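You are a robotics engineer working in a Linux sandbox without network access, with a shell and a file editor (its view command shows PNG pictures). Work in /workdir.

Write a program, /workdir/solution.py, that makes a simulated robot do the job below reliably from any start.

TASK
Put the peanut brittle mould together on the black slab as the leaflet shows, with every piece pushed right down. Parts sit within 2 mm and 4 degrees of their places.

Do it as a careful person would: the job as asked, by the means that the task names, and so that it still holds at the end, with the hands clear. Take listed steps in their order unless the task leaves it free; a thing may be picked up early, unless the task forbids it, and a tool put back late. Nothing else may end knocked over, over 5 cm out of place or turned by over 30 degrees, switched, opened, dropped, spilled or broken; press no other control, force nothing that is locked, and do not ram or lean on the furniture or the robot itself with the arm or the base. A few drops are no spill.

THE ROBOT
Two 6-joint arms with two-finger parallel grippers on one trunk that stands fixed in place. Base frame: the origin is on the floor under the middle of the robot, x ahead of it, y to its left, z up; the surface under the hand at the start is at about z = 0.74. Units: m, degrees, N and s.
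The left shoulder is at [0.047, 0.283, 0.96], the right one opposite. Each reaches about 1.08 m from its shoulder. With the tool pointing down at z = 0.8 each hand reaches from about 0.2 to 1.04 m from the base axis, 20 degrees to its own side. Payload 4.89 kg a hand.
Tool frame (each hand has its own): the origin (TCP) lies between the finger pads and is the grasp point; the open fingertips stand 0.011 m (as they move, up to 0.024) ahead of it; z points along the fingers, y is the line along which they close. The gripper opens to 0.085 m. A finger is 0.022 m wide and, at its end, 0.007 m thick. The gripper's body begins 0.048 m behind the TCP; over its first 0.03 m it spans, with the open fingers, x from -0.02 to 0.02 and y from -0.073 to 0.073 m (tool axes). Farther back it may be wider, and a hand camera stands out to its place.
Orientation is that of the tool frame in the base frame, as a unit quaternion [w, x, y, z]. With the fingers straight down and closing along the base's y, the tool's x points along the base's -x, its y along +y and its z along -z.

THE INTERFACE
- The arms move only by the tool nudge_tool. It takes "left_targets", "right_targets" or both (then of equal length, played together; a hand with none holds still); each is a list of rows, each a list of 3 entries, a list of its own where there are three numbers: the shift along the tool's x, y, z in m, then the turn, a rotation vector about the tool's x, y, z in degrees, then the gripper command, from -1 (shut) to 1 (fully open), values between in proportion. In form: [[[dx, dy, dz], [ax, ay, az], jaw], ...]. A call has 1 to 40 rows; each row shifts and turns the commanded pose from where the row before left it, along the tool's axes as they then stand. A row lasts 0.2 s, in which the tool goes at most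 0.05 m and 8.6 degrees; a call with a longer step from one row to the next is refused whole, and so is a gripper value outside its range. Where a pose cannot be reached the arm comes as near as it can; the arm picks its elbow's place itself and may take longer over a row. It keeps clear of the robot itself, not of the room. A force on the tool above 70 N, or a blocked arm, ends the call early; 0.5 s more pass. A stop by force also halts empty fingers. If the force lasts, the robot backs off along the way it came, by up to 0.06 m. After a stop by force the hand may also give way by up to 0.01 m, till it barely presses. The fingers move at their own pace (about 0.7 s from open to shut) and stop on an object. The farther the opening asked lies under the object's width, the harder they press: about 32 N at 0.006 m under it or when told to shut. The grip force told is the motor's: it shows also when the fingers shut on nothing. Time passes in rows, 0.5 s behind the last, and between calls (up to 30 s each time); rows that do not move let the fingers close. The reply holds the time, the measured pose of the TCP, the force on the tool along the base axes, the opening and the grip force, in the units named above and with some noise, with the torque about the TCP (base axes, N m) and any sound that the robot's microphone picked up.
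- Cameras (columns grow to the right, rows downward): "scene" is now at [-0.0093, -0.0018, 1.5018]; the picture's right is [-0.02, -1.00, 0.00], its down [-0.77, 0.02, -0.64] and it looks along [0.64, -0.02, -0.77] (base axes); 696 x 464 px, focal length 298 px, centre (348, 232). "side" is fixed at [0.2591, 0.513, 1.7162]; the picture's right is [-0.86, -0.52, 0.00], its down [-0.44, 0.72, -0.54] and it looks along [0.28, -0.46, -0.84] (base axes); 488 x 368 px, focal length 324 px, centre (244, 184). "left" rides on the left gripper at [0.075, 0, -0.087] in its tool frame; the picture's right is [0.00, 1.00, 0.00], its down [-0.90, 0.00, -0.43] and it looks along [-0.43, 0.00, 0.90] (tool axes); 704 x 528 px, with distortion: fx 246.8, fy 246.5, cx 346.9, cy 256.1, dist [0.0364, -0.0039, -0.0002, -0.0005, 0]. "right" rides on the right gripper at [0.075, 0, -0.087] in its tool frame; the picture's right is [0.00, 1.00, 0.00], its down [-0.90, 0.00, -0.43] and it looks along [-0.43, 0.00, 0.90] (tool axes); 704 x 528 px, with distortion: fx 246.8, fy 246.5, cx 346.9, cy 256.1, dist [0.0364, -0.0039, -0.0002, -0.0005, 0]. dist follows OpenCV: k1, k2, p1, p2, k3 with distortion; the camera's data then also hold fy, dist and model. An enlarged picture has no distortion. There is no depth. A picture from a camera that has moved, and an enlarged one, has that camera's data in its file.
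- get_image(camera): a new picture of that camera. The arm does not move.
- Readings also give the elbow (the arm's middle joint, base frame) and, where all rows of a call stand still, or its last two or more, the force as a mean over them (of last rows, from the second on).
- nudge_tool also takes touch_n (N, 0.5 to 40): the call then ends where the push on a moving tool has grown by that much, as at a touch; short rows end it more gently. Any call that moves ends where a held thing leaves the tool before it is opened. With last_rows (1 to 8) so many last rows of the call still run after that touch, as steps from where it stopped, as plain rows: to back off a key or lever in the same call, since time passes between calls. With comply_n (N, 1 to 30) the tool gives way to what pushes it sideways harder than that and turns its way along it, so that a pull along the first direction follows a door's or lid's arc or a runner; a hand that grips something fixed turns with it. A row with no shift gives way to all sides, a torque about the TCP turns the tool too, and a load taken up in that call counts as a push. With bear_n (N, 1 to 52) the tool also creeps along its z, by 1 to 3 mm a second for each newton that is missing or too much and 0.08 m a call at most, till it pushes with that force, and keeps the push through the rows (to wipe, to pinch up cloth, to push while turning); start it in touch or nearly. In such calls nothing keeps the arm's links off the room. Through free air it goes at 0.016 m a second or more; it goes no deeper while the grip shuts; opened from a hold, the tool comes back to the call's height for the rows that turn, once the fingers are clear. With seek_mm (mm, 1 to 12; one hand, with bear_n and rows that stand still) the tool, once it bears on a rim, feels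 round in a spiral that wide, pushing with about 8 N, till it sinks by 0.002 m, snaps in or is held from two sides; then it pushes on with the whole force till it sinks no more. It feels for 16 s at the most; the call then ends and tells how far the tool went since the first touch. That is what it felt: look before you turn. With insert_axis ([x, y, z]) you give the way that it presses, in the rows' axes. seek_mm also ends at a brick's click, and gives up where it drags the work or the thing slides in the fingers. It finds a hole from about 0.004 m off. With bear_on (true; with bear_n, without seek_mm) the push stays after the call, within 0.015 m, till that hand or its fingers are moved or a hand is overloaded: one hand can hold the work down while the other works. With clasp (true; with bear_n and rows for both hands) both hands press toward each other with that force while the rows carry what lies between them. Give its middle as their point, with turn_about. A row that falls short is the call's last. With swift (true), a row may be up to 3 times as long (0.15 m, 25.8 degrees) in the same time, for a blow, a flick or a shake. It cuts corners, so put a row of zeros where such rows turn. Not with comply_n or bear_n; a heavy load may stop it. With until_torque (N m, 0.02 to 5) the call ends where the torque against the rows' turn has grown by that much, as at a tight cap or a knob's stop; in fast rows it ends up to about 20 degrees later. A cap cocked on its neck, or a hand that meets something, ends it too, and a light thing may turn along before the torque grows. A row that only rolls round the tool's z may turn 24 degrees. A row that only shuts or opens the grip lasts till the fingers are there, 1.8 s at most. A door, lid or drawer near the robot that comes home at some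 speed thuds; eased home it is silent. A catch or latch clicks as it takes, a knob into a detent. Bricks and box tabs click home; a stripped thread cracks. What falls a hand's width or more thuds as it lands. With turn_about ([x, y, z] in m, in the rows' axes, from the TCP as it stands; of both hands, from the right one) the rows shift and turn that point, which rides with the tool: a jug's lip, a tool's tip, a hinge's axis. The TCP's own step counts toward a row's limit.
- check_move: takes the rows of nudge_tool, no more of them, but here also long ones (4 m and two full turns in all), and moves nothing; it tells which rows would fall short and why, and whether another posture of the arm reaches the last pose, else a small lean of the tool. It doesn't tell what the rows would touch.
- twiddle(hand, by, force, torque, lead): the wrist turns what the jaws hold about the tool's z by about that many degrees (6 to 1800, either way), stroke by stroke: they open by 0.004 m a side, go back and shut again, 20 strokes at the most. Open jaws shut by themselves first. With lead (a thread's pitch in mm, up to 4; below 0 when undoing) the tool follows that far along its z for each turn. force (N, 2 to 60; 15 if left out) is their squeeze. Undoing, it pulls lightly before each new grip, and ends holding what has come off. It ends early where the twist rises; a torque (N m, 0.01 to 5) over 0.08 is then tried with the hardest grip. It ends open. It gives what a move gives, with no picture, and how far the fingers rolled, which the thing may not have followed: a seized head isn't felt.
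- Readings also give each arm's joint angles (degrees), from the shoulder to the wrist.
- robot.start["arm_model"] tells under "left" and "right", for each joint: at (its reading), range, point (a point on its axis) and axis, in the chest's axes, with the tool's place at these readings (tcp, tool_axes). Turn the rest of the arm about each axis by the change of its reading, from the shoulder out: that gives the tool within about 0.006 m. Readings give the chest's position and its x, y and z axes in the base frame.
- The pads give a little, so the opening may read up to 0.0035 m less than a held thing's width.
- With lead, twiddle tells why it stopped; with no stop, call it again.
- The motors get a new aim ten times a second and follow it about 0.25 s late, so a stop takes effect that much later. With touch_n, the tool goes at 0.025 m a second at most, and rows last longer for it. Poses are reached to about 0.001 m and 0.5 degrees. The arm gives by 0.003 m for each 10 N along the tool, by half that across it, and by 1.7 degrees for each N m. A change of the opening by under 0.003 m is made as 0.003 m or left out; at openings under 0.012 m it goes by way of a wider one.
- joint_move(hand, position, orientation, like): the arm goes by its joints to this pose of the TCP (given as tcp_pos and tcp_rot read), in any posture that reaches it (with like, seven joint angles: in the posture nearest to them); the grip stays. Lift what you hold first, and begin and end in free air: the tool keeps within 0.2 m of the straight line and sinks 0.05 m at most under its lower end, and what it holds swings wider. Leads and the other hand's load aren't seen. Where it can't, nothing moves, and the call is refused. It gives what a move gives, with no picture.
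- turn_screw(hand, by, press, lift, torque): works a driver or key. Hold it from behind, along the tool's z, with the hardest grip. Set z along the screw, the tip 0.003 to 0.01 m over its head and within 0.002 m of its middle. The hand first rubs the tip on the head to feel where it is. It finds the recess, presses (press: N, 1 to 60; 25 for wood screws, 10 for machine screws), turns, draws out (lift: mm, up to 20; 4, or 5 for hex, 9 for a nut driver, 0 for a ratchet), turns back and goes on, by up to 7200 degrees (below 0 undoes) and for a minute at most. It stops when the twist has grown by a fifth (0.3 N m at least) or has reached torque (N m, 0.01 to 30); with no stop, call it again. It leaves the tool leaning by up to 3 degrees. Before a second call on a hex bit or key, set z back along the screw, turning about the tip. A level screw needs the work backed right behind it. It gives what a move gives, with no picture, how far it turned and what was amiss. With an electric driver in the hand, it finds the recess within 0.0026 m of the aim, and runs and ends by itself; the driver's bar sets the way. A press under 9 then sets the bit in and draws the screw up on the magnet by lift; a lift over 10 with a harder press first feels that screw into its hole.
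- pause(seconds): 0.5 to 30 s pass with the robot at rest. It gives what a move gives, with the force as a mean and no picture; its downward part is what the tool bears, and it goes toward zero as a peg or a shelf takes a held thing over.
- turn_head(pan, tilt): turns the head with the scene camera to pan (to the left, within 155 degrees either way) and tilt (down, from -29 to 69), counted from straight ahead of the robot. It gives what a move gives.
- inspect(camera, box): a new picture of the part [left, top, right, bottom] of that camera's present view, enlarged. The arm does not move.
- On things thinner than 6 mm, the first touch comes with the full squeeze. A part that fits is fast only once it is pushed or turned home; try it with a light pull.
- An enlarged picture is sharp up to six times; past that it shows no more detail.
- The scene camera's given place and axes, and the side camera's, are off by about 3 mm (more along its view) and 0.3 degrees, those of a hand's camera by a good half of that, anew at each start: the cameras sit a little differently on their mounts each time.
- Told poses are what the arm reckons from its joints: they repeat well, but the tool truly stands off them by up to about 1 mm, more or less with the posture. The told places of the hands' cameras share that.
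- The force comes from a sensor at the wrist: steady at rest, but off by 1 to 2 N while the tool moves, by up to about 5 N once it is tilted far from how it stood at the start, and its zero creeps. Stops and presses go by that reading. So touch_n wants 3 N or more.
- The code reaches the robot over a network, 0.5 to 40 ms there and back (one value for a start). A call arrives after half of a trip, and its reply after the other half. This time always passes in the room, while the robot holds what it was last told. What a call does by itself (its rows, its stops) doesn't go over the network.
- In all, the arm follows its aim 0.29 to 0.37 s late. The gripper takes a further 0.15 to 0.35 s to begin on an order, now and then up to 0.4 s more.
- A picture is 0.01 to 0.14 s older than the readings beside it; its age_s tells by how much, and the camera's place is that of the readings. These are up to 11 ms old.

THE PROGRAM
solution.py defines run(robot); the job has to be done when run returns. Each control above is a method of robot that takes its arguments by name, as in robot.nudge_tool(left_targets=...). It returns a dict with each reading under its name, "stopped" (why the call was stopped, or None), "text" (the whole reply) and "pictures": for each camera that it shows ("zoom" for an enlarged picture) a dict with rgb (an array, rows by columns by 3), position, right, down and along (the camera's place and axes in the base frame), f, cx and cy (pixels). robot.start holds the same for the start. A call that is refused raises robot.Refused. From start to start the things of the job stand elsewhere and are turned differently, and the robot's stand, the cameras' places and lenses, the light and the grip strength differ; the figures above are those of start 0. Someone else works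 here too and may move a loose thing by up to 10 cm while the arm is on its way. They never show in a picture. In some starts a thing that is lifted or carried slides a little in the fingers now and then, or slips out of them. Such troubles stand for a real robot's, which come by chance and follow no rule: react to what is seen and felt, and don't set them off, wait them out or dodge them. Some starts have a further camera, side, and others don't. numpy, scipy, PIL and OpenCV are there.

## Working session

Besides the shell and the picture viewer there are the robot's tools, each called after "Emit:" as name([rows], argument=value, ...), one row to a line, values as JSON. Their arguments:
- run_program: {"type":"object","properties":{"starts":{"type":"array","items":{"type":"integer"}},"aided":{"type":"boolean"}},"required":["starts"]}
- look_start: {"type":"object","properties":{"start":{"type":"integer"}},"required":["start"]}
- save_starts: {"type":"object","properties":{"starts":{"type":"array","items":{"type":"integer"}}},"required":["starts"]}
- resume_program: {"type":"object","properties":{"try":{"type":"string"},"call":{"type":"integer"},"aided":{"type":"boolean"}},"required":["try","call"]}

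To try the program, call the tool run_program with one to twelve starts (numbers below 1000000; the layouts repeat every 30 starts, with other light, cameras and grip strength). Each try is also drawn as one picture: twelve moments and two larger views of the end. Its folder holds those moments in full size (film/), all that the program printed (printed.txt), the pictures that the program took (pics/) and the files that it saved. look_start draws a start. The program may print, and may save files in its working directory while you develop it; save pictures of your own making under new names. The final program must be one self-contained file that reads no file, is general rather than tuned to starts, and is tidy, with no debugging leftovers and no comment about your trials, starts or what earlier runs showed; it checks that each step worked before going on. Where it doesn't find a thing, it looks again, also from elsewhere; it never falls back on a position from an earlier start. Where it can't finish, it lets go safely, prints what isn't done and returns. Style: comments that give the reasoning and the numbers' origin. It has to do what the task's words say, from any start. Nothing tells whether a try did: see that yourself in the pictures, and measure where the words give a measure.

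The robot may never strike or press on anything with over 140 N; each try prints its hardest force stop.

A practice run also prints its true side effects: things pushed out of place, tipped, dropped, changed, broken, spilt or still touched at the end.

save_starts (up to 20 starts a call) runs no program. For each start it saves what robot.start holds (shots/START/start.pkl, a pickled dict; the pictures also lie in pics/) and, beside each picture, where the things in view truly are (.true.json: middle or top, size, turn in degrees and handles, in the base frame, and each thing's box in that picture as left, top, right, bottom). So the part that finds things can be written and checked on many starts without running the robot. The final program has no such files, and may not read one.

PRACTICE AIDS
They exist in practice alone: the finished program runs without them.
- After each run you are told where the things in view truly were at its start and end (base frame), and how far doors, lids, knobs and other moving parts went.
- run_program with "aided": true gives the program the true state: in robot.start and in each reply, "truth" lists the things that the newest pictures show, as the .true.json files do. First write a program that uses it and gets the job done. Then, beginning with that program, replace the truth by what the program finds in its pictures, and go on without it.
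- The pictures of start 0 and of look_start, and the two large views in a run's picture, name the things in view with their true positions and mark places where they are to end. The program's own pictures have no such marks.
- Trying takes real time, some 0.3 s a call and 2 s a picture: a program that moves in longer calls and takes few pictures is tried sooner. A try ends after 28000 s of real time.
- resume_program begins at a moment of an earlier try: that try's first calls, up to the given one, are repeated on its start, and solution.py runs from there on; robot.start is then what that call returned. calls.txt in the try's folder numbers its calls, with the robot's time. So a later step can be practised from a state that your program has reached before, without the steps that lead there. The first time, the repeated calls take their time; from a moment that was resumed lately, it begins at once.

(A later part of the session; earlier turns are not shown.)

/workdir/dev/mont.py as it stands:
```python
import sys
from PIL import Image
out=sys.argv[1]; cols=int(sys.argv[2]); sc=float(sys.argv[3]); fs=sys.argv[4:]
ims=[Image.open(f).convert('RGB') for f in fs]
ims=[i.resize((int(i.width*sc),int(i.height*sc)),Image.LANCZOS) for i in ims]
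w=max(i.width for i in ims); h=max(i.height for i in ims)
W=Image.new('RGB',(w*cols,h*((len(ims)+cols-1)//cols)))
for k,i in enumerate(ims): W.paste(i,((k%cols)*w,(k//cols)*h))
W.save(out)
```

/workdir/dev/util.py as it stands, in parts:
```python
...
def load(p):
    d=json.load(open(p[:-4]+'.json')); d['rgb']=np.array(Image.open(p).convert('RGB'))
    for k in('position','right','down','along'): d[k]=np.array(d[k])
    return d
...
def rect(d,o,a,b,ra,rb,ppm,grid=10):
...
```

View /workdir/pics/m0.png

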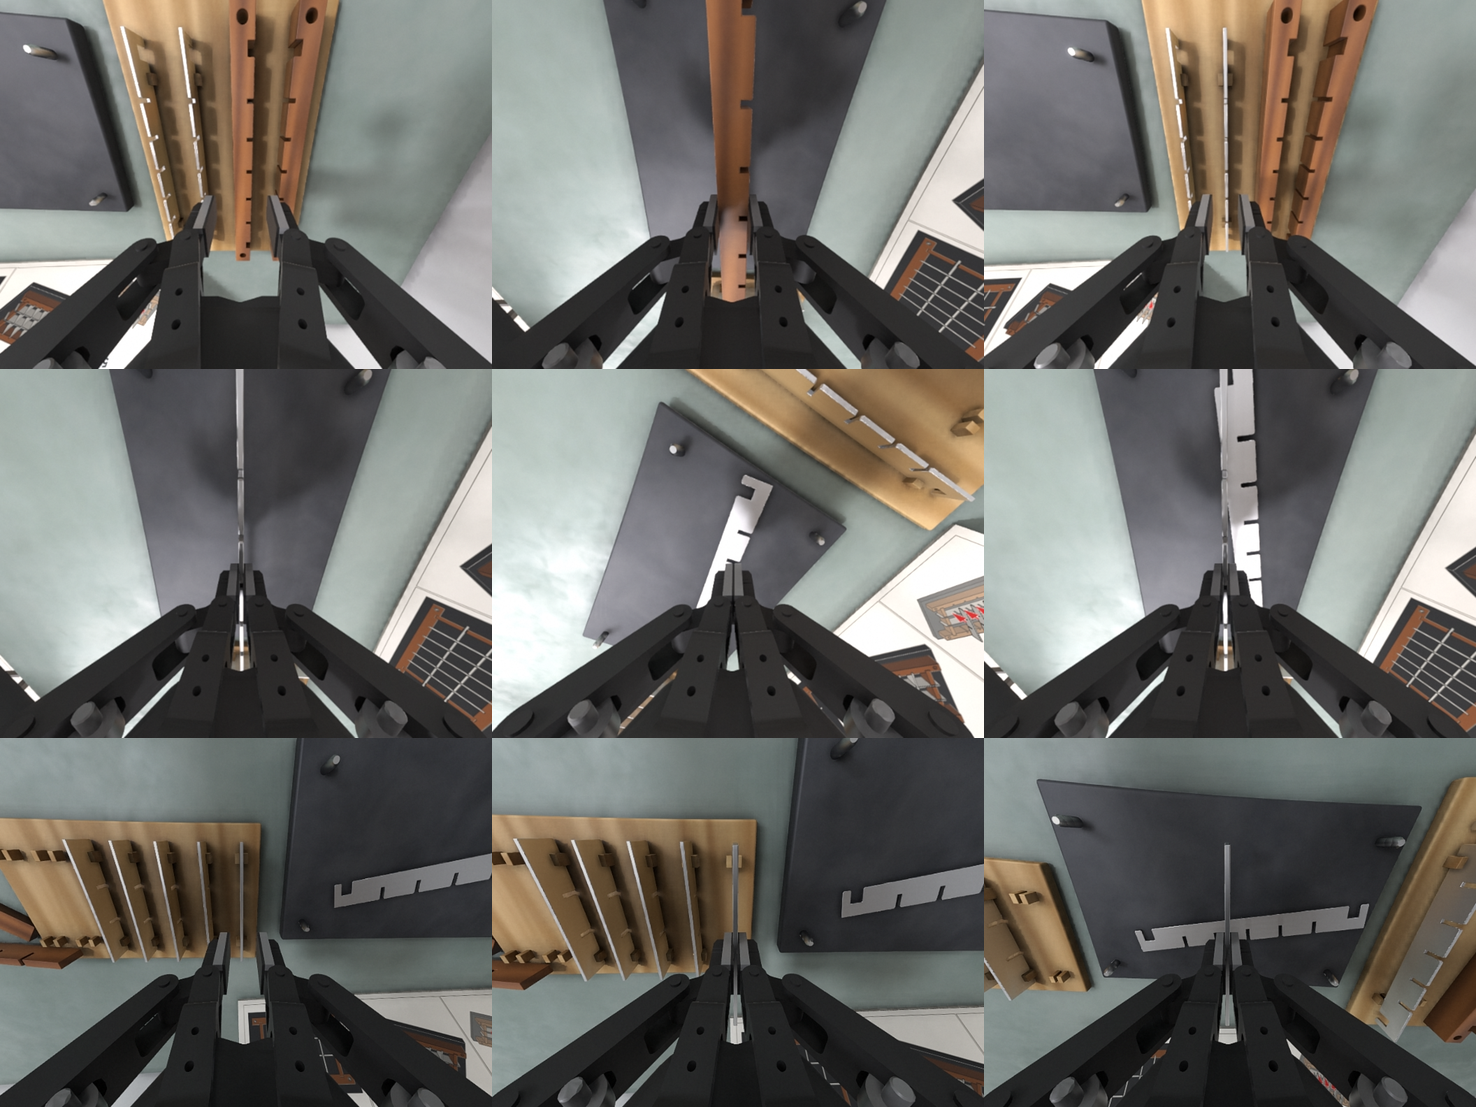

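```bash
cd /workdir; df -h . | tail -1; free -g | head -2; python3 -c "
import cv2,scipy,numpy; print(cv2.__version__,scipy.__version__,numpy.__version__, hasattr(cv2,'createLineSegmentDetector'))"
mkdir -p dev/src; cat > dev/src/a_base.py <<'E'
"""Put the peanut brittle mould together on the slab, in the leaflet's order.

Every piece is found by fitting its edge model to hand camera pictures, picked up, stood upright
by a handover where it lies on its side, lined up over its seat while both hand cameras watch,
pushed down, and measured again.  Lengths are in metres, angles in degrees, poses 4x4 matrices.
"""
import itertools

import cv2
import numpy as np

MM = 0.001
X, Y, Z = np.eye(3)


class Trouble(Exception):
    """A step did not work out; the caller looks again and tries anew."""


# ------------------------------------------------------------------------------------- geometry

def unit(v):
    return v / np.linalg.norm(v, axis=-1, keepdims=True)


def turn(vector):
    """Rotation matrix of a rotation vector in degrees."""
    return cv2.Rodrigues(np.radians(np.asarray(vector, float)))[0]


def turn_of(R):
    """Rotation vector in degrees of a rotation matrix."""
    s = np.array([R[2, 1] - R[1, 2], R[0, 2] - R[2, 0], R[1, 0] - R[0, 1]]) / 2
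    if np.trace(R) > 2.9:  # OpenCV rounds very small turns to zero
        return np.degrees(s / np.sinc(np.arcsin(np.linalg.norm(s)) / np.pi))
    return np.degrees(cv2.Rodrigues(np.ascontiguousarray(R))[0].ravel())


def pose(p=(0, 0, 0), R=np.eye(3)):
    T = np.eye(4)
    T[:3, :3], T[:3, 3] = R, p
    return T


def inverse(T):
    return pose(-T[:3, :3].T @ T[:3, 3], T[:3, :3].T)


def apply(T, points):
    return np.asarray(points) @ T[:3, :3].T + T[:3, 3]


def shifted(T, by):
    """The pose T moved along the base axes."""
    return pose(by) @ T


def gap_between(A, B):
    """Distance and angle between two poses."""
    return np.linalg.norm(A[:3, 3] - B[:3, 3]), np.linalg.norm(turn_of(A[:3, :3].T @ B[:3, :3]))


def swing(a, b):
    """The smallest rotation that takes the unit vector a to b."""
    axis = np.cross(a, b)
    sine = np.linalg.norm(axis)
    return turn(axis / max(sine, 1e-12) * np.degrees(np.arctan2(sine, a @ b)))


def heading(v):
    return np.degrees(np.arctan2(v[1], v[0]))


def wrap(angle, period=360):
    return (angle + period / 2) % period - period / 2


DOWN = np.diag([-1.0, 1.0, -1.0])  # fingers down, the hand's camera on the robot's side


def pointing(yaw=0.0, along=-Z):
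    """Tool orientation: DOWN turned about the vertical, then swung to point along a direction."""
    return swing(-Z, unit(np.asarray(along, float))) @ turn(Z * yaw) @ DOWN


def yaw_of(R):
    """The yaw that `pointing` needs to give R."""
    return heading(swing(-Z, R[:, 2]).T @ -R[:, 0])


E
cat > dev/src/e_arm.py <<'E'
# ----------------------------------------------------------------------------------------- arms

class Chain:
    """An arm's kinematics, to know beforehand which poses and which ways round it can manage."""

    def __init__(self, model, chest):
        used = [i for i, axis in enumerate(model["axis"]) if np.any(axis)]
        self.used = used
        self.at = np.array(model["at"])[used]
        self.low, self.high = np.array(model["range"])[used].T
        self.points = apply(chest, np.array(model["point"])[used])
        self.axes = unit(np.array(model["axis"])[used]) @ chest[:3, :3].T
        self.tool = chest @ pose(model["tcp"], turn(turn_of(np.array(model["tool_axes"]).T)))

    def forward(self, q):
        """Tool pose, and a point on and the direction of each joint's axis."""
        T, points, axes = np.eye(4), [], []
        for point, axis, angle in zip(self.points, self.axes, q - self.at):
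            points.append(apply(T, point))
            axes.append(T[:3, :3] @ axis)
            R = turn(axis * angle)
            T = T @ pose(point - R @ point, R)
        return T @ self.tool, np.array(points), np.array(axes)

    def solve(self, goal, q):
        """Joint angles for a pose close to that of q; None beyond reach or near a joint's stop."""
        for _ in range(12):
            T, points, axes = self.forward(q)
            error = np.r_[goal[:3, 3] - T[:3, 3], np.radians(turn_of(goal[:3, :3] @ T[:3, :3].T))]
            if np.abs(error).max() < 1e-3:
                return q if np.all((q > self.low + 3) & (q < self.high - 3)) else None
            J = np.vstack([np.cross(axes, T[:3, 3] - points).T, axes.T])
            q = q + np.degrees(np.linalg.solve(J.T @ J + 1e-5 * np.eye(6), J.T @ error)).clip(-20, 20)
        return None


def between(A, B, spin, step, step_angle):
    """Poses from A to B on a straight line that starts and ends gently; the yaw changes by spin."""
    a, b = A[:3, :3], B[:3, :3]
    lean_a, lean_b = (turn_of(swing(-Z, R[:, 2])) for R in (a, b))
    rows = max(gap_between(A, B)[0] / step, np.hypot(spin, np.linalg.norm(lean_b - lean_a)) / step_angle)
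    weights = np.ones(int(rows) + 1)
    if rows > 2:
        weights = np.r_[0.3, 0.7, weights[1:], 0.7, 0.3]
    return [pose(A[:3, 3] + t * (B[:3, 3] - A[:3, 3]),
                 turn(lean_a + t * (lean_b - lean_a)) @ turn(Z * (yaw_of(a) + t * spin)) @ DOWN)
            for t in np.cumsum(weights) / weights.sum()]


class Hand:
    """One arm with its gripper and camera.  `readings` is shared between the two hands."""

    FULL_GAP = 0.085

    def __init__(self, robot, side, readings):
        self.robot, self.side, self.readings = robot, side, readings
        self.outward = 1 if side == "left" else -1
        chest = pose(readings["chest position"], np.array(readings["chest axes"]).T)
        self.chain = Chain(readings["arm_model"][side], chest)
        self.opening = self.FULL_GAP  # as commanded
        self.lens = readings["pictures"][side]
        self.told_mount = inverse(self.pose) @ camera_pose(self.lens)
        self.correction = np.eye(4)  # from the camera's told pose to its true one

    @property
    def pose(self):
        w, *v = unit(np.array(self.readings[self.side + "_tcp_rot"]))
        sine = np.linalg.norm(v)
        return pose(self.readings[self.side + "_tcp_pos"],
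                    turn(np.array(v) / max(sine, 1e-9) * np.degrees(2 * np.arctan2(sine, w))))

    @property
    def joints(self):
        return np.array(self.readings[self.side + "_joint angles"])[self.chain.used]

    @property
    def gap(self):
        return self.readings[self.side + "_finger_gap"]

    @property
    def force(self):
        return np.array(self.readings[self.side + "_wrist_force"])

    @property
    def mount(self):
        return self.told_mount @ self.correction

    def plan(self, goals, step=0.04, step_angle=8.0, start=None):
        """Row poses through the goals and the joint angles at each; None if the arm can't do it."""
        A, q = start or (self.pose, self.joints)
        poses, angles = [], []
        for B in goals:
            short = wrap(yaw_of(B[:3, :3]) - yaw_of(A[:3, :3]))
            for spin in (short, short - np.copysign(360, short)):  # the wrist has stops at 175
                leg, track = between(A, B, spin, step, step_angle), [q]
                for T in leg:
                    track.append(self.chain.solve(T, track[-1]))
                    if track[-1] is None:
                        break
                else:
                    break
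            else:
                return None
            poses += leg
            angles += track[1:]
            A, q = B, track[-1]
        return poses, angles

    def play(self, poses, rest=0, **options):
        """Run the rows that lead through the poses, then `rest` still rows.  Returns why it stopped."""
        jaw = float(np.clip(2 * self.opening / self.FULL_GAP - 1, -1, 1))
        steps = [inverse(A) @ B for A, B in zip([self.pose] + poses, poses)] + [np.eye(4)] * rest
        rows = [[S[:3, 3].tolist(), turn_of(S[:3, :3]).tolist(), jaw] for S in steps]
        for first in range(0, len(rows), 40):
            reply = self.robot.nudge_tool(**{self.side + "_targets": rows[first:first + 40]}, **options)
            self.readings.update(reply)
            if reply["stopped"]:
                return reply["stopped"]
        return None

    def move(self, *goals, step=0.04, rest=0, **options):
        way = self.plan(goals, step)
        if way is None:
            raise Trouble(f"the {self.side} arm cannot reach {goals[-1][:3, 3].round(3)}")
        return self.play(way[0], rest, **options)

    def set_opening(self, opening):
        self.opening = opening
        self.play([], rest=1)


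E
cat > dev/hook.py <<'E'


# ---- development hook: records every reply, logs to a file
import pickle as _pk, time as _tm, builtins as _bi, traceback as _tb
_run=run
_L=[]
def log(*a):
    with open('log.txt','a') as f: _bi.print(*a,file=f)
class _Rec:
    def __init__(s,r): s._r=r; s.start=r.start; s.Refused=r.Refused; s.calls=[('start',{},s._strip(r.start))]; s.t=0
    def _strip(s,d):
        d=dict(d); d['pictures']={k:{a:b for a,b in v.items() if a!='rgb'} for k,v in d.get('pictures',{}).items()}; return d
    def __getattr__(s,n):
        def f(**k):
            r=getattr(s._r,n)(**k); s.calls.append((n,k,s._strip(r))); s.t=r.get('time_s',s.t)
            global NCALL; NCALL=len(s.calls)-1
            if r.get('stopped'): log('      [call',NCALL,'t',s.t,r['stopped'][:90],']')
            return r
        return f
NCALL=0
def run(robot):
    rec=_Rec(robot); t=_tm.time(); c=_tm.process_time()
    try: _run(rec)
    except Exception: log(_tb.format_exc()); raise
    finally:
        _pk.dump(rec.calls,open('calls.pkl','wb')); log('real',round(_tm.time()-t),'cpu',round(_tm.process_time()-c))
E
cat > dev/x_cam.py <<'E'
def camera_pose(p):
    R=np.column_stack([p['right'],p['down'],p['along']]); U,_,V=np.linalg.svd(R)
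    return pose(p['position'],U@V)
E
cat dev/src/a_base.py dev/x_cam.py dev/src/e_arm.py > solution.py; cat >> solution.py <<'E'
def run(robot):
    rd=dict(robot.start); L=Hand(robot,'left',rd); Rr=Hand(robot,'right',rd)
    slab=np.array([t for t in rd['truth'] if t['name']=='stone slab'][0]['centre']); slab[2]=0.76
    def err(h,T,tag):
        log(tag,((h.pose[:3,3]-T[:3,3])*1000).round(2),turn_of(h.pose[:3,:3]@T[:3,:3].T).round(2),h.force)
    def park(h): h.move(pose([0.45,slab[1]+h.outward*0.42,1.05],DOWN))
    park(Rr)
    for h in (L,Rr):
        log(h.side,h.told_mount.round(4))
        for yaw in (0,-90*h.outward,90*h.outward):
            h.move(pose(slab+[-0.02,0,0.24],pointing(yaw)),rest=3)
            robot.inspect(camera=h.side,box=[152,40,552,340])
        c=slab+[0.02,h.outward*0.38,0]
        for a in (180,60,-60):
            eye=c+[0.09*np.cos(np.radians(a))-0.05,0.11*np.sin(np.radians(a)),0.42]
            d=unit(c-eye); R=pointing(0,d)@turn(Y*9); 
            h.move(pose(eye-R@h.mount[:3,3],R),rest=3)
            robot.inspect(camera=h.side,box=[150,25,550,325])
        if robot.start['left_tcp_pos'][0]==0.6294:
            for g in (0.085,0.05,0.03,0.015,0.003):
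                h.set_opening(g); h.play([],rest=3); robot.get_image(camera=h.side); log('gap',g,h.gap)
            T=pose(slab+[0,0,0.08],pointing(0))
            h.move(T); err(h,T,'arrive')
            for i in range(3): h.play([],rest=1); err(h,T,'rest')
            for i in range(3): h.play([T],rest=2); err(h,T,'corr')
            for d in ([.3,0,0],[.3,0,0],[.3,0,0],[-.3,0,0],[-.3,0,0],[-.3,0,0],[0,.3,0],[0,.3,0],[0,-.3,0],[0,-.3,0],[0,-.3,0]):
                T0=h.pose; h.play([shifted(T0,np.array(d)*MM)],rest=2); err(h,T0,f'step {d}')
            T0=h.pose
            for i in range(4):
                h.move(shifted(h.pose,[0,0,-0.008]),step=0.004,touch_n=5); err(h,T0,'down')
            h.move(shifted(h.pose,[0,0,-0.04]),step=0.004,touch_n=5); err(h,T0,'touch'); log(h.pose[:3,3])
            h.play([],rest=3); log(h.pose[:3,3],h.force)
            for i in range(6):
                h.play([shifted(h.pose,[0,0,0.0005])],rest=3); log(h.pose[:3,3],h.force)
            h.opening=0.085
            h.move(shifted(h.pose,[0,0,0.1]))
        park(h)
E
cat dev/hook.py >> solution.py
```

```text
/dev/vda        252G  1.6G   80G   2% /
               total        used        free      shared  buff/cache   available
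Mem:               3           0           3           0           0           3
4.12.0 1.16.1 2.3.5 True
```

Emit:
run_program(starts=[0,4], aided=true)

```text
start 0: the program ran to its end; ended at 167 s after 119 calls; force stops 0; side effects: none; picture: runs/005_start0/film.png
truly, at the start (base frame, m): stone slab middle [0.603, 0.045, 0.759], turned -88.0 degrees; grooved rail middle [0.663, 0.458, 0.76], turned -18.0 degrees; grooved rail middle [0.651, 0.349, 0.764], turned 179.0 degrees; long divider middle [0.649, 0.301, 0.764], turned -1.0 degrees; long divider middle [0.648, 0.257, 0.764], turned -1.0 degrees; end wall middle [0.637, -0.372, 0.764], turned -8.0 degrees; end wall middle [0.588, -0.479, 0.759], turned 44.0 degrees; short divider middle [0.664, -0.177, 0.764], turned -8.0 degrees; short divider middle [0.659, -0.216, 0.764], turned -8.0 degrees; short divider middle [0.653, -0.255, 0.764], turned -8.0 degrees; short divider middle [0.648, -0.293, 0.764], turned -8.0 degrees; short divider middle [0.642, -0.332, 0.764], turned -8.0 degrees; divider board middle [0.647, -0.296, 0.75], turned -98.0 degrees; rail board middle [0.65, 0.331, 0.75], turned -91.0 degrees; leaflet middle [0.918, 0.047, 0.873], turned -89.0 degrees
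truly, at the end (base frame, m): stone slab middle [0.603, 0.045, 0.759], turned -88.0 degrees; grooved rail middle [0.663, 0.458, 0.76], turned -18.0 degrees; grooved rail middle [0.651, 0.349, 0.764], turned 179.0 degrees; long divider middle [0.649, 0.301, 0.764], turned -1.0 degrees; long divider middle [0.648, 0.257, 0.764], turned -1.0 degrees; end wall middle [0.637, -0.372, 0.764], turned -8.0 degrees; end wall middle [0.588, -0.479, 0.759], turned 44.0 degrees; short divider middle [0.664, -0.177, 0.764], turned -8.0 degrees; short divider middle [0.659, -0.216, 0.764], turned -8.0 degrees; short divider middle [0.653, -0.255, 0.764], turned -8.0 degrees; short divider middle [0.648, -0.293, 0.764], turned -8.0 degrees; short divider middle [0.642, -0.332, 0.764], turned -8.0 degrees; divider board middle [0.647, -0.296, 0.75], turned -98.0 degrees; rail board middle [0.65, 0.331, 0.75], turned -91.0 degrees; napkin middle [0.406, -0.679, 0.755], its own corners [[0.432, -0.654, 0.74], [0.476, -0.714, 0.759], [0.418, -0.81, 0.741], [0.295, -0.589, 0.741]], 38% lying open

start 4: the program ran to its end; ended at 54 s after 27 calls; force stops 0; side effects: none; picture: runs/005_start4/film.png
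truly, at the start (base frame, m): stone slab middle [0.596, -0.035, 0.759], turned -91.0 degrees; grooved rail middle [0.629, 0.438, 0.751], turned 13.0 degrees; grooved rail middle [0.597, 0.306, 0.764], turned -179.0 degrees; long divider middle [0.598, 0.258, 0.764], turned 1.0 degrees; long divider middle [0.598, 0.214, 0.764], turned 1.0 degrees; end wall middle [0.496, -0.425, 0.764], turned 4.0 degrees; end wall middle [0.551, -0.551, 0.754], turned -32.0 degrees; short divider middle [0.575, -0.226, 0.764], turned 1.0 degrees; short divider middle [0.575, -0.264, 0.764], turned 1.0 degrees; short divider middle [0.575, -0.303, 0.764], turned 1.0 degrees; short divider middle [0.575, -0.342, 0.764], turned 1.0 degrees; short divider middle [0.575, -0.381, 0.764], turned 1.0 degrees; rail board middle [0.597, 0.288, 0.75], turned -89.0 degrees; divider board middle [0.575, -0.345, 0.75], turned -89.0 degrees; leaflet middle [0.871, -0.042, 0.873], turned -90.0 degrees
truly, at the end (base frame, m): stone slab middle [0.596, -0.035, 0.759], turned -91.0 degrees; grooved rail middle [0.629, 0.438, 0.751], turned 13.0 degrees; grooved rail middle [0.597, 0.306, 0.764], turned -179.0 degrees; long divider middle [0.598, 0.258, 0.764], turned 1.0 degrees; long divider middle [0.598, 0.214, 0.764], turned 1.0 degrees; end wall middle [0.496, -0.425, 0.764], turned 4.0 degrees; end wall middle [0.551, -0.551, 0.754], turned -32.0 degrees; short divider middle [0.575, -0.226, 0.764], turned 1.0 degrees; short divider middle [0.575, -0.264, 0.764], turned 1.0 degrees; short divider middle [0.575, -0.303, 0.764], turned 1.0 degrees; short divider middle [0.575, -0.342, 0.764], turned 1.0 degrees; short divider middle [0.575, -0.381, 0.764], turned 1.0 degrees; divider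 board middle [0.575, -0.345, 0.75], turned -89.0 degrees; rail board middle [0.597, 0.288, 0.75], turned -89.0 degrees; napkin middle [0.357, -0.729, 0.755], its own corners [[0.382, -0.704, 0.74], [0.426, -0.764, 0.759], [0.369, -0.86, 0.741], [0.245, -0.639, 0.741]], 38% lying open
```

```bash
cd /workdir; head -50 runs/005_start0/log.txt; tail -1 runs/005_start0/log.txt; tail -1 runs/005_start4/log.txt; python3 dev/mont.py pics/m0.png 3 0.7 $(ls runs/005_start4/pics/*zoom.png | sed -n '1,6p;10,12p')
```

```text
left [[-5.000e-04 -9.020e-01 -4.318e-01  7.500e-02]
 [ 1.000e+00  2.000e-04 -1.500e-03 -3.000e-04]
 [ 1.400e-03 -4.318e-01  9.020e-01 -8.670e-02]
 [ 0.000e+00  0.000e+00  0.000e+00  1.000e+00]]
      [call 10 t 22.0 stopped in row 6 (left hand): the arm was blocked; the commanded pose is now the measured  ]
gap 0.085 0.0852
gap 0.05 0.0504
gap 0.03 0.0305
gap 0.015 0.0151
gap 0.003 0.0029
arrive [ 0.3  0.  -0.4] [ 0.11 -0.    0.  ] [-0.6 -0.3 -0.1]
rest [ 0.2  0.2 -0.5] [0.11 0.   0.11] [-0.5  0.  -0.2]
rest [ 0.2  0.1 -0.4] [0.11 0.   0.11] [-0.4  0.1 -0.3]
rest [ 0.2  0.2 -0.5] [0.11 0.   0.11] [-0.3  0.2 -0.4]
corr [0.3 0.3 0.8] [0.11 0.   0.11] [-0.2 -0.1 -0.6]
corr [-0.6  0.1 -0.4] [0.11 0.   0.11] [-0.1  0.1 -0.4]
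corr [ 0.6  0.2 -0.3] [-0.34 -0.   -0.34] [ 0.2  0.4 -0.8]
step [0.3, 0, 0] [0. 0. 0.] [0. 0. 0.] [ 0.1  0.3 -0.5]
step [0.3, 0, 0] [0. 0. 0.] [0. 0. 0.] [ 0.1  0.4 -0.7]
step [0.3, 0, 0] [ 0.6 -0.1  0.2] [0. 0. 0.] [-0.4  0.1 -0.5]
step [-0.3, 0, 0] [0. 0. 0.] [0. 0. 0.] [-0.4  0.2 -0.3]
step [-0.3, 0, 0] [-0.7  0.1 -0.1] [0. 0. 0.] [-0.3  0.  -0.3]
step [-0.3, 0, 0] [0. 0. 0.] [0. 0. 0.] [ 0.   0.1 -0.2]
step [0, 0.3, 0] [0. 0. 0.] [0. 0. 0.] [-0.2  0.1 -0.1]
step [0, 0.3, 0] [0. 0. 0.] [0. 0. 0.] [-0.3  0.  -0.3]
step [0, -0.3, 0] [0. 0. 0.] [0. 0. 0.] [-0.4  0.1 -0.3]
step [0, -0.3, 0] [0. 0. 0.] [0. 0. 0.] [-0.2  0.1 -0.3]
step [0, -0.3, 0] [0. 0. 0.] [0. 0. 0.] [-0.5  0.2 -0.4]
down [ 0.  -0.6 -7.5] [ 0.    0.11 -0.  ] [ 0.   0.2 -0.1]
down [  0.2  -0.7 -15.6] [0. 0. 0.] [-0.4 -0.7 -0.3]
down [  0.   -0.6 -24. ] [0. 0. 0.] [-0.6  0.5 -0.4]
down [  0.1  -0.6 -31.9] [0. 0. 0.] [-0.4 -0.1 -0.5]
      [call 51 t 68.3 stopped in row 11 (left hand): the force on the tool changed by as much as was asked; the  ]
touch [  0.2  -0.8 -57.6] [ 0.    0.11 -0.  ] [-0.8  0.4  0.4]
[0.6037 0.0444 0.7822]
[0.6037 0.0444 0.7822] [-0.3  0.3 -0.8]
[0.6037 0.0444 0.7821] [-0.4  0.4 -0.8]
[0.6037 0.0446 0.7831] [-0.5 -0.1 -1. ]
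[0.6037 0.0446 0.7831] [-0.7  0.2 -0.9]
[0.6037 0.0448 0.7842] [-0.6 -0.1 -0.9]
[0.6037 0.0448 0.7842] [-0.6  0.1 -1. ]
[0.6036 0.0448 0.7849] [-0.7 -0.2 -0.9]
right [[-8.000e-04 -9.019e-01 -4.320e-01  7.500e-02]
 [ 1.000e+00 -2.000e-04 -1.400e-03 -3.000e-04]
 [ 1.200e-03 -4.320e-01  9.019e-01 -8.760e-02]
 [ 0.000e+00  0.000e+00  0.000e+00  1.000e+00]]
gap 0.085 0.0852
gap 0.05 0.0504
gap 0.03 0.0305
gap 0.015 0.0151
real 153 cpu 1
real 43 cpu 0
```

View /workdir/pics/m0.png

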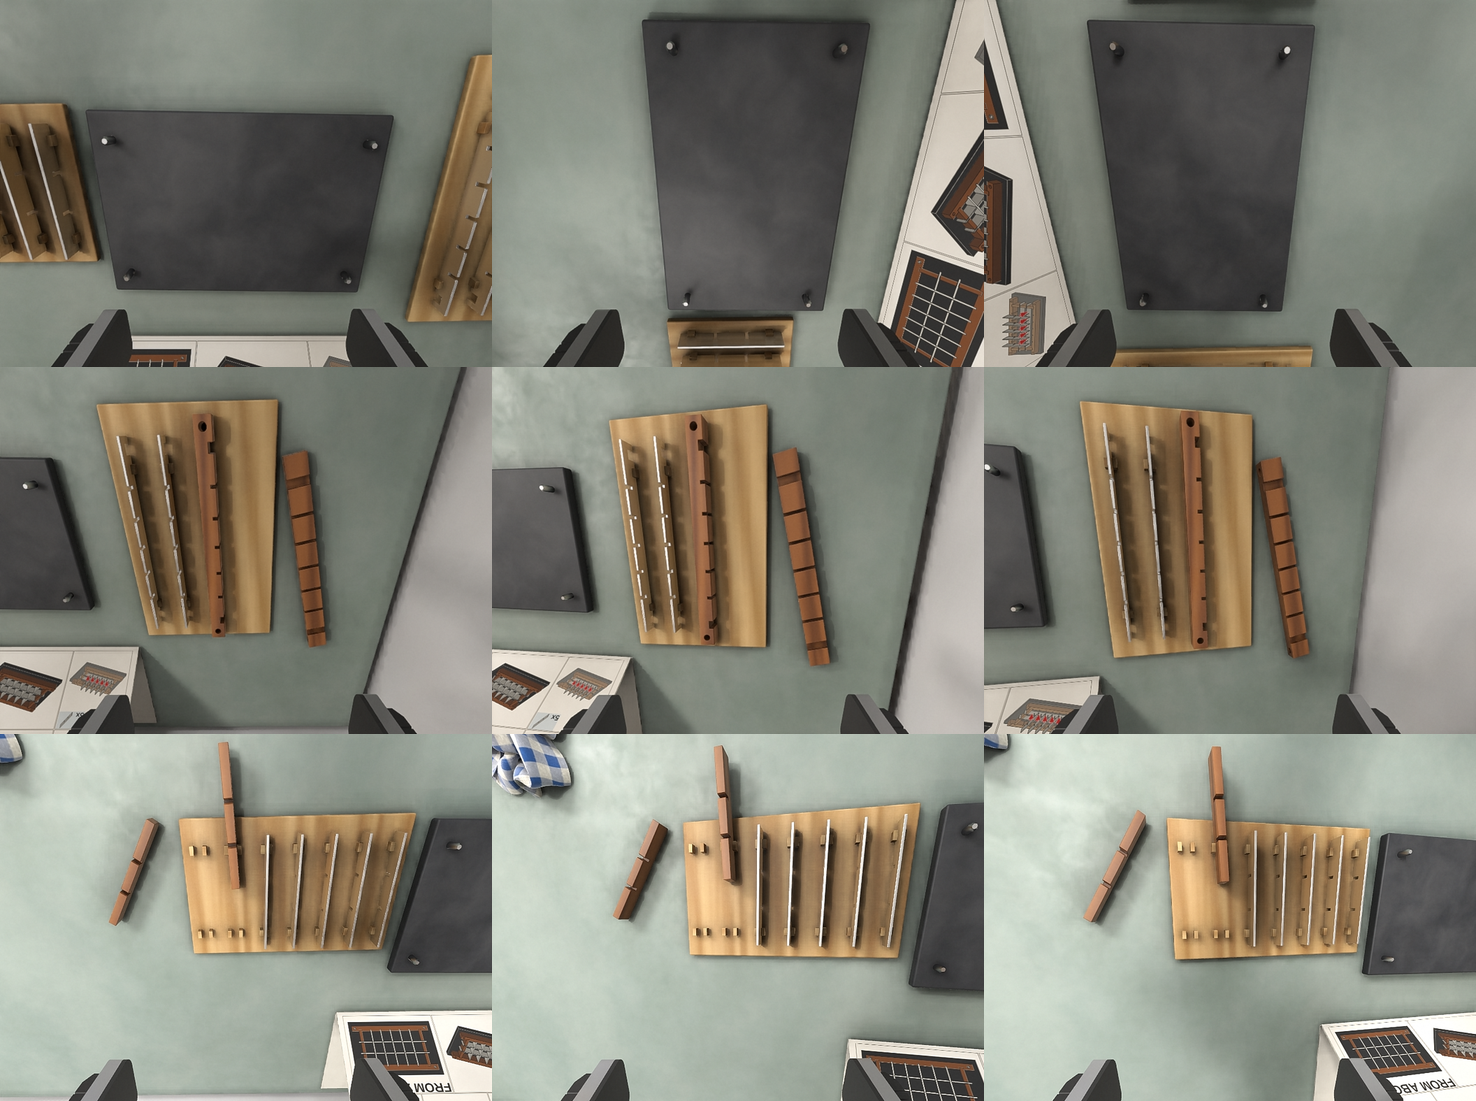

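```bash
cd /workdir; sed -n '51,100p' runs/005_start0/log.txt | cut -c1-100; python3 - <<'E'
import pickle,numpy as np
c=pickle.load(open('runs/005_start0/calls.pkl','rb'))
for i in (8,10,12):
    n,k,r=c[i]; print(i,n,r['stopped'],r['left_tcp_pos'],r['left_joint angles'],r['left_elbow'],r['left_wrist_force'],len(k['left_targets']))
print(c[10][2]['text'][:300]); print(np.array([x[0]+x[1] for x in c[10][1]['left_targets']]).round(3))
E
cat runs/005_start0/calls.txt | head -13; ls runs/005_start0/film; cp runs/005_start0/film/01_* pics/a.png; cp runs/005_start0/film/02_* pics/b.png; python3 dev/mont.py pics/m0.png 2 1 pics/a.png pics/b.png
```

```text
gap 0.003 0.0029
arrive [-2.   0.1 -0.7] [-0.34  0.34  0.23] [ 0.4  0.2 -0.2]
rest [-1.9 -0.1 -0.4] [-0.23  0.34  0.23] [ 0.3  0.2 -0.2]
rest [-1.9 -0.1 -0.4] [-0.23  0.34  0.23] [ 0.6  0.  -0.3]
rest [-1.9 -0.1 -0.4] [-0.23  0.34  0.23] [ 0.4  0.2 -0.2]
corr [ 0.1 -0.2  0.6] [ 0.34 -0.23 -0.34] [0.6 0.  0. ]
corr [-0.1  0.  -0.6] [-0.23  0.34  0.23] [0.1 0.5 0. ]
corr [ 0.1 -0.4  0.6] [ 0.34 -0.23  0.23] [ 0.2  0.1 -0.1]
step [0.3, 0, 0] [ 0.   0.1 -0.1] [0. 0. 0.] [ 0.4  0.2 -0.3]
step [0.3, 0, 0] [ 0.9 -0.1  0.1] [0. 0. 0.] [-0.7  0.1 -0.4]
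step [0.3, 0, 0] [0. 0. 0.] [0. 0. 0.] [-0.4  0.3 -0.4]
step [-0.3, 0, 0] [0. 0. 0.] [0. 0. 0.] [-0.5  0.3 -0.3]
step [-0.3, 0, 0] [0. 0. 0.] [0. 0. 0.] [-0.3  0.2 -0.4]
step [-0.3, 0, 0] [-0.9  0.   0. ] [0. 0. 0.] [0.  0.3 0. ]
step [0, 0.3, 0] [0.  0.9 0. ] [0. 0. 0.] [0.1 0.4 0. ]
step [0, 0.3, 0] [0.1 0.  0.1] [0. 0. 0.] [ 0.   0.2 -0.1]
step [0, -0.3, 0] [ 0.  -0.1 -0.1] [0. 0. 0.] [ 0.1  0.4 -0.1]
step [0, -0.3, 0] [0.  0.1 0. ] [0. 0. 0.] [ 0.1  0.4 -0.2]
step [0, -0.3, 0] [-0.1 -0.9 -0.2] [0. 0. 0.] [ 0.5  0.4 -0.5]
down [ 0.1  0.3 -8.1] [0. 0. 0.] [0.3 0.2 0.8]
down [ -0.1   0.2 -16.4] [0. 0. 0.] [0.  0.2 0.4]
down [  0.1   0.2 -24.1] [0. 0. 0.] [1.  0.5 0.5]
down [  0.2  -0.1 -31.9] [0. 0. 0.] [-0.1  0.1  0.3]
      [call 110 t 151.8 stopped in row 11 (right hand): the force on the tool changed by as much as 
touch [  0.8   0.5 -58. ] [-0.11 -0.   -0.  ] [-0.1  0.2  0.8]
[0.6039 0.0451 0.7824]
[0.6039 0.0451 0.7825] [0.2 0.2 0.1]
[0.6039 0.0451 0.7824] [0.3 0.  0.3]
[0.6038 0.045  0.7833] [ 0.4 -0.2  0.1]
[0.6039 0.045  0.7833] [0.2 0.1 0.2]
[0.6039 0.0453 0.7845] [ 0.2  0.  -0.1]
[0.6039 0.0453 0.7845] [ 0.2 -0.1 -0.2]
[0.6039 0.045  0.7854] [ 0.1  0.3 -0.4]
real 153 cpu 1
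8 nudge_tool None [0.5692, 0.4259, 1.1065] [-17.4, -5.2, 0.0, 103.3, 107.5, 87.1, -16.9] [0.0248, 0.402, 1.383] [-0.2, 0.3, -0.1] 18
10 nudge_tool stopped in row 6 (left hand): the arm was blocked; the commanded pose is now the measured one [0.6432, 0.4717, 1.0929] [-21.2, 13.0, 0.0, 81.8, 89.3, 83.3, -22.2] [0.1521, 0.448, 1.3739] [-0.6, -0.5, -0.5] 10
12 nudge_tool None [0.6784, 0.3516, 1.0852] [-1.2, 22.2, 0.0, 70.8, 84.8, 102.6, 0.6] [0.2201, 0.416, 1.354] [-0.4, 0.9, -0.8] 10
time_s: 22.0
left_tcp_pos: [0.6432, 0.4717, 1.0929]
left_tcp_rot: [-0.023, 0.006, 0.997, -0.071]
left_wrist_force: [-0.6, -0.5, -0.5]
left_torque: [0.06, -0.09, -0.01]
left_finger_gap: 0.0852
left_grasp_force: 0.0
left_joint angles: [-21.2, 13.0, 0.0, 81.8, 89.3, 83.3, -22.2]
left_elbow: [0.1521, 0.
[[-6.000e-03  4.000e-03  2.000e-03  7.530e-01  1.100e+00  1.600e-02]
 [-1.500e-02  1.000e-02  5.000e-03  1.765e+00  2.562e+00  3.700e-02]
 [-2.200e-02  1.500e-02  6.000e-03  2.540e+00  3.647e+00  5.300e-02]
 [-2.200e-02  1.500e-02  4.000e-03  2.561e+00  3.632e+00  5.300e-02]
 [-2.200e-02  1.500e-02  2.000e-03  2.583e+00  3.617e+00  5.300e-02]
 [-1.500e-02  1.100e-02 -0.000e+00  1.821e+00  2.522e+00  3.800e-02]
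 [-7.000e-03  5.000e-03 -1.000e-03  7.840e-01  1.079e+00  1.600e-02]
 [ 0.000e+00  0.000e+00  0.000e+00  0.000e+00  0.000e+00  0.000e+00]
 [ 0.000e+00  0.000e+00  0.000e+00  0.000e+00  0.000e+00  0.000e+00]
 [ 0.000e+00  0.000e+00  0.000e+00  0.000e+00  0.000e+00  0.000e+00]]
1 2.4 s nudge_tool
2 5.4 s nudge_tool
3 5.4 s inspect
4 9.6 s nudge_tool
5 9.6 s inspect
6 16.0 s nudge_tool
7 16.1 s inspect
8 20.2 s nudge_tool
9 20.2 s inspect
10 22.0 s nudge_tool
11 22.0 s inspect
12 24.6 s nudge_tool
13 24.6 s inspect
00_0s.png
01_16s.png
02_34s.png
03_45s.png
04_57s.png
05_69s.png
06_92s.png
07_105s.png
08_117s.png
09_130s.png
10_154s.png
11_167s.png
```

View /workdir/pics/m0.png

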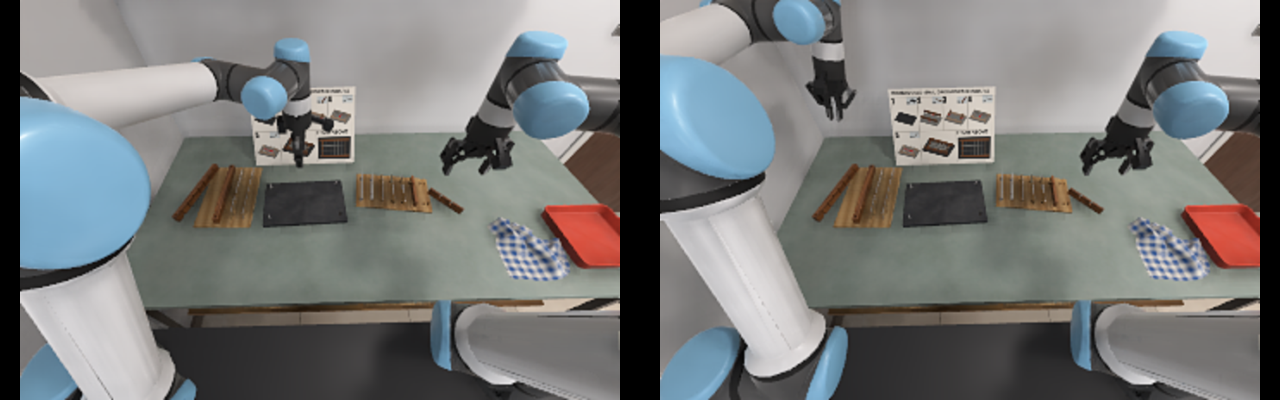

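```bash
cd /workdir; cat dev/src/a_base.py dev/x_cam.py dev/src/e_arm.py > dev/lib0.py; python3 - <<'E'
import sys; sys.path.insert(0,'dev')
from lib0 import *; import pickle, json
from util import *
c=pickle.load(open('runs/005_start0/calls.pkl','rb'))
h=Hand(None,'left',c[0][2]); h.readings.update(c[10][2])
T,p,a=h.chain.forward(h.joints); print(T[:3,3],h.pose[:3,3]); print(p.round(3)); print(a.round(2))
ims=[]
for s in range(20):
    d=load(f'shots/{s}/pics/000_scene.png')
    im=rect(d,[0,0,0.74],[0,-1,0],[1,0,0],(-1000,0),(100,1200),0.28,grid=0)
    t=json.load(open(f'shots/{s}/pics/000_scene.true.json'))['things']
    for y in (600,700,800,900): cv2.line(im,(int((1000-y)*.28),0),(int((1000-y)*.28),400),(255,0,0),1)
    for x in (200,1000,1100): cv2.line(im,(0,int((1200-x)*.28)),(400,int((1200-x)*.28)),(255,255,0),1)
    cv2.putText(im,str(s),(240,290),0,0.7,(0,0,255),2)
    ims.append(im)
Image.fromarray(np.vstack([np.hstack(ims[i:i+5]) for i in range(0,20,5)])).save('pics/m0.png')
E
```

```text
[0.64333465 0.47219431 1.09242917] [0.6432 0.4717 1.0929]
[[0.06  0.42  0.96 ]
 [0.11  0.291 0.96 ]
 [0.152 0.448 1.374]
 [0.516 0.589 1.341]
 [0.562 0.471 1.341]
 [0.65  0.493 1.233]]
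[[ 0.    0.   -1.  ]
 [-0.36  0.93  0.  ]
 [-0.36  0.93  0.  ]
 [ 0.36 -0.93 -0.  ]
 [ 0.93  0.36 -0.1 ]
 [ 0.05  0.14  0.99]]
```

View /workdir/pics/m0.png

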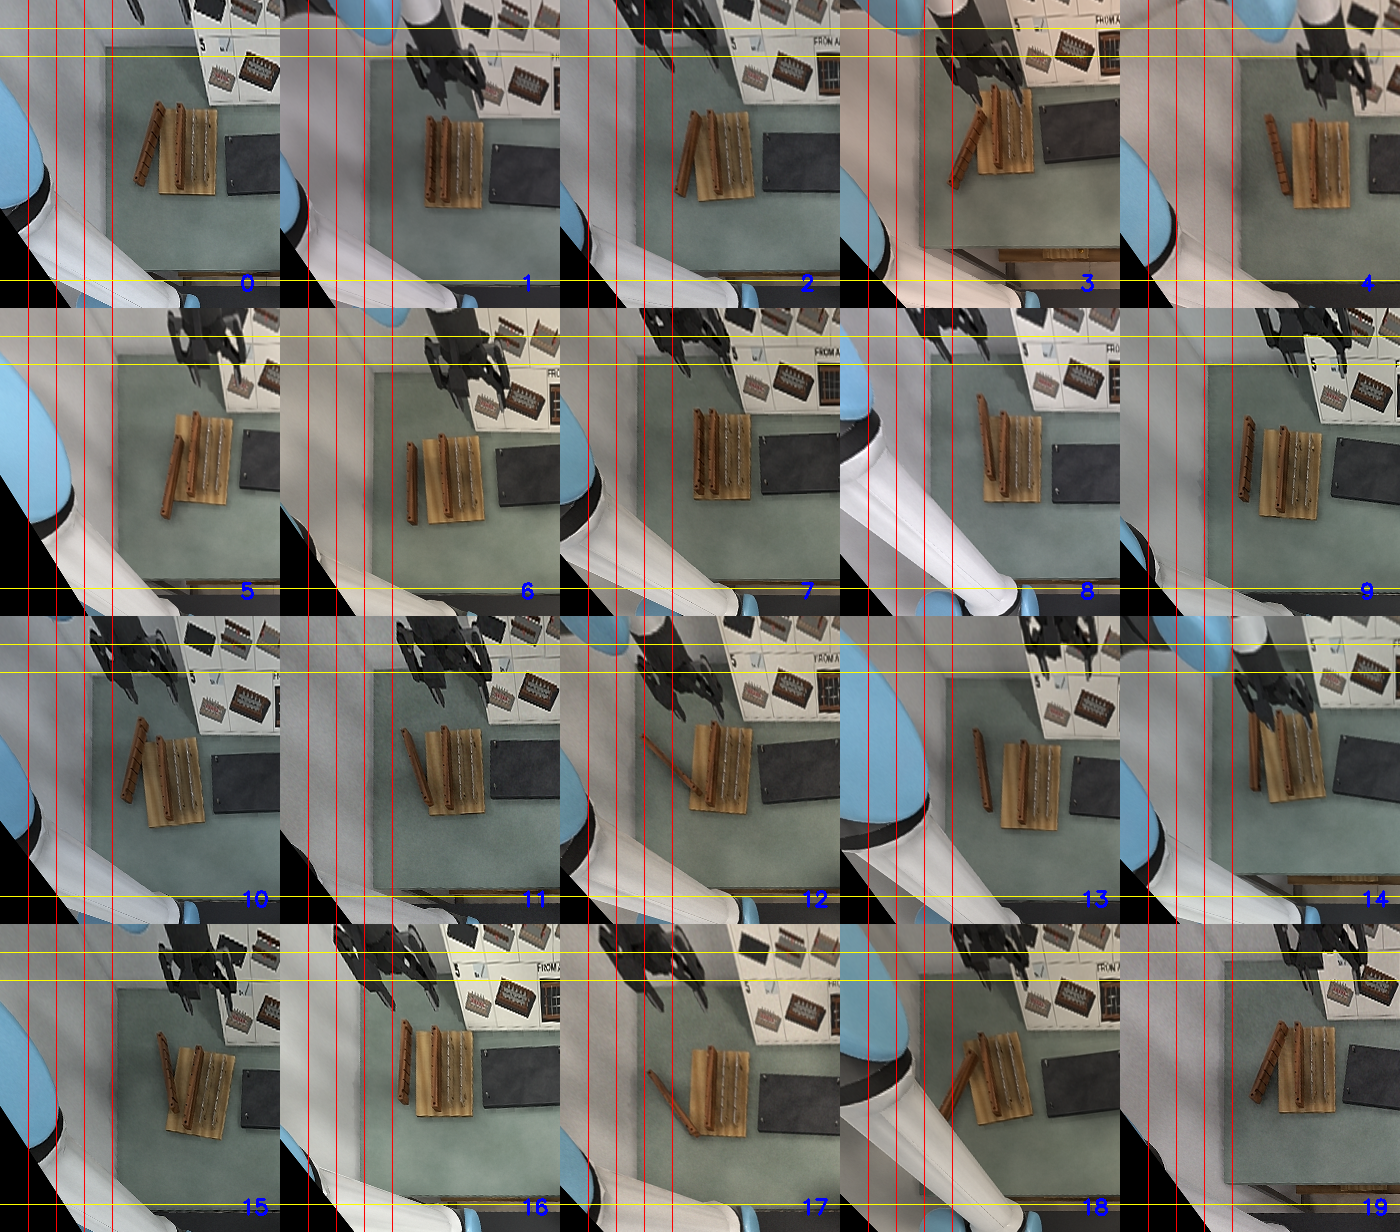

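```bash
cd /workdir
cat dev/src/a_base.py dev/x_cam.py dev/src/e_arm.py > solution.py; cat >> solution.py <<'E'
def run(robot):
    rd=dict(robot.start); L=Hand(robot,'left',rd); h=Hand(robot,'right',rd)
    C=[h.pose]
    def send(poses,rest=2,**k):
        steps=[inverse(A)@B for A,B in zip(C+poses,poses)]+[np.eye(4)]*rest
        r=robot.nudge_tool(right_targets=[[S[:3,3].tolist(),turn_of(S[:3,:3]).tolist(),0] for S in steps],**k); rd.update(r)
        if poses: C[0]=poses[-1]
    def e(T=None):
        T=C[0] if T is None else T
        return np.r_[(h.pose[:3,3]-T[:3,3])*1000,turn_of(h.pose[:3,:3]@T[:3,:3].T)].round(1)+0
    def line(T,n): return [pose(C[0][:3,3]+(T[:3,3]-C[0][:3,3])*(i+1)/n,T[:3,:3]) for i in range(n)]
    L.move(pose([0.45,0.4,1.05],DOWN))
    T=pose([0.6,-0.02,0.86],DOWN)
    send(line(T,14)); log('arrive',e())
    send([],rest=10); log('rest',e())
    for ax,nm in ((X,'x'),(Y,'y'),(Z,'z')):
        out=[]
        for s in [1]*9+[-1]*9:
            send([shifted(C[0],ax*s*0.25*MM)]); out.append(float(e(T)[:3]@ax))
        log(nm,out)
    for n in (1,6):
        for d in (1,2,4,10):
            send(line(shifted(T,X*d*MM),n)); a=e(); send(line(T,n)); log('step',n,d,a,e())
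    rng=np.random.default_rng(0)
    for i in range(8):
        o=rng.uniform(-1,1,3)*[1,1,0]*MM; y=rng.uniform(-.4,.4)
        G=pose(T[:3,3]+o,pointing(y))
        send([shifted(G,Z*0.004)]+[shifted(G,Z*0.001*k) for k in (4,3,2,1,0)]); a=e()
        send([shifted(G,-Z*0.002*k) for k in (1,2,3)],rest=0,touch_n=5); b=e()
        log('bob',(o*1000).round(1),round(y,2),a,b)
E
cat dev/hook.py >> solution.py
```

```text
(no output)
```

Emit:
run_program(starts=[0], aided=true)

```text
start 0: the program ran to its end; ended at 127 s after 89 calls; force stops 0; side effects: none; picture: runs/006_start0/film.png
truly, at the start (base frame, m): stone slab middle [0.603, 0.045, 0.759], turned -88.0 degrees; grooved rail middle [0.663, 0.458, 0.76], turned -18.0 degrees; grooved rail middle [0.651, 0.349, 0.764], turned 179.0 degrees; long divider middle [0.649, 0.301, 0.764], turned -1.0 degrees; long divider middle [0.648, 0.257, 0.764], turned -1.0 degrees; end wall middle [0.637, -0.372, 0.764], turned -8.0 degrees; end wall middle [0.588, -0.479, 0.759], turned 44.0 degrees; short divider middle [0.664, -0.177, 0.764], turned -8.0 degrees; short divider middle [0.659, -0.216, 0.764], turned -8.0 degrees; short divider middle [0.653, -0.255, 0.764], turned -8.0 degrees; short divider middle [0.648, -0.293, 0.764], turned -8.0 degrees; short divider middle [0.642, -0.332, 0.764], turned -8.0 degrees; divider board middle [0.647, -0.296, 0.75], turned -98.0 degrees; rail board middle [0.65, 0.331, 0.75], turned -91.0 degrees; leaflet middle [0.918, 0.047, 0.873], turned -89.0 degrees
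truly, at the end (base frame, m): stone slab middle [0.603, 0.045, 0.759], turned -88.0 degrees; grooved rail middle [0.663, 0.458, 0.76], turned -18.0 degrees; grooved rail middle [0.651, 0.349, 0.764], turned 179.0 degrees; long divider middle [0.649, 0.301, 0.764], turned -1.0 degrees; long divider middle [0.648, 0.257, 0.764], turned -1.0 degrees; end wall middle [0.637, -0.372, 0.764], turned -8.0 degrees; end wall middle [0.588, -0.479, 0.759], turned 44.0 degrees; short divider middle [0.664, -0.177, 0.764], turned -8.0 degrees; short divider middle [0.659, -0.216, 0.764], turned -8.0 degrees; short divider middle [0.653, -0.255, 0.764], turned -8.0 degrees; short divider middle [0.648, -0.293, 0.764], turned -8.0 degrees; short divider middle [0.642, -0.332, 0.764], turned -8.0 degrees; divider board middle [0.647, -0.296, 0.75], turned -98.0 degrees; leaflet middle [0.918, 0.047, 0.873], turned -89.0 degrees; rail board middle [0.65, 0.331, 0.75], turned -91.0 degrees
```

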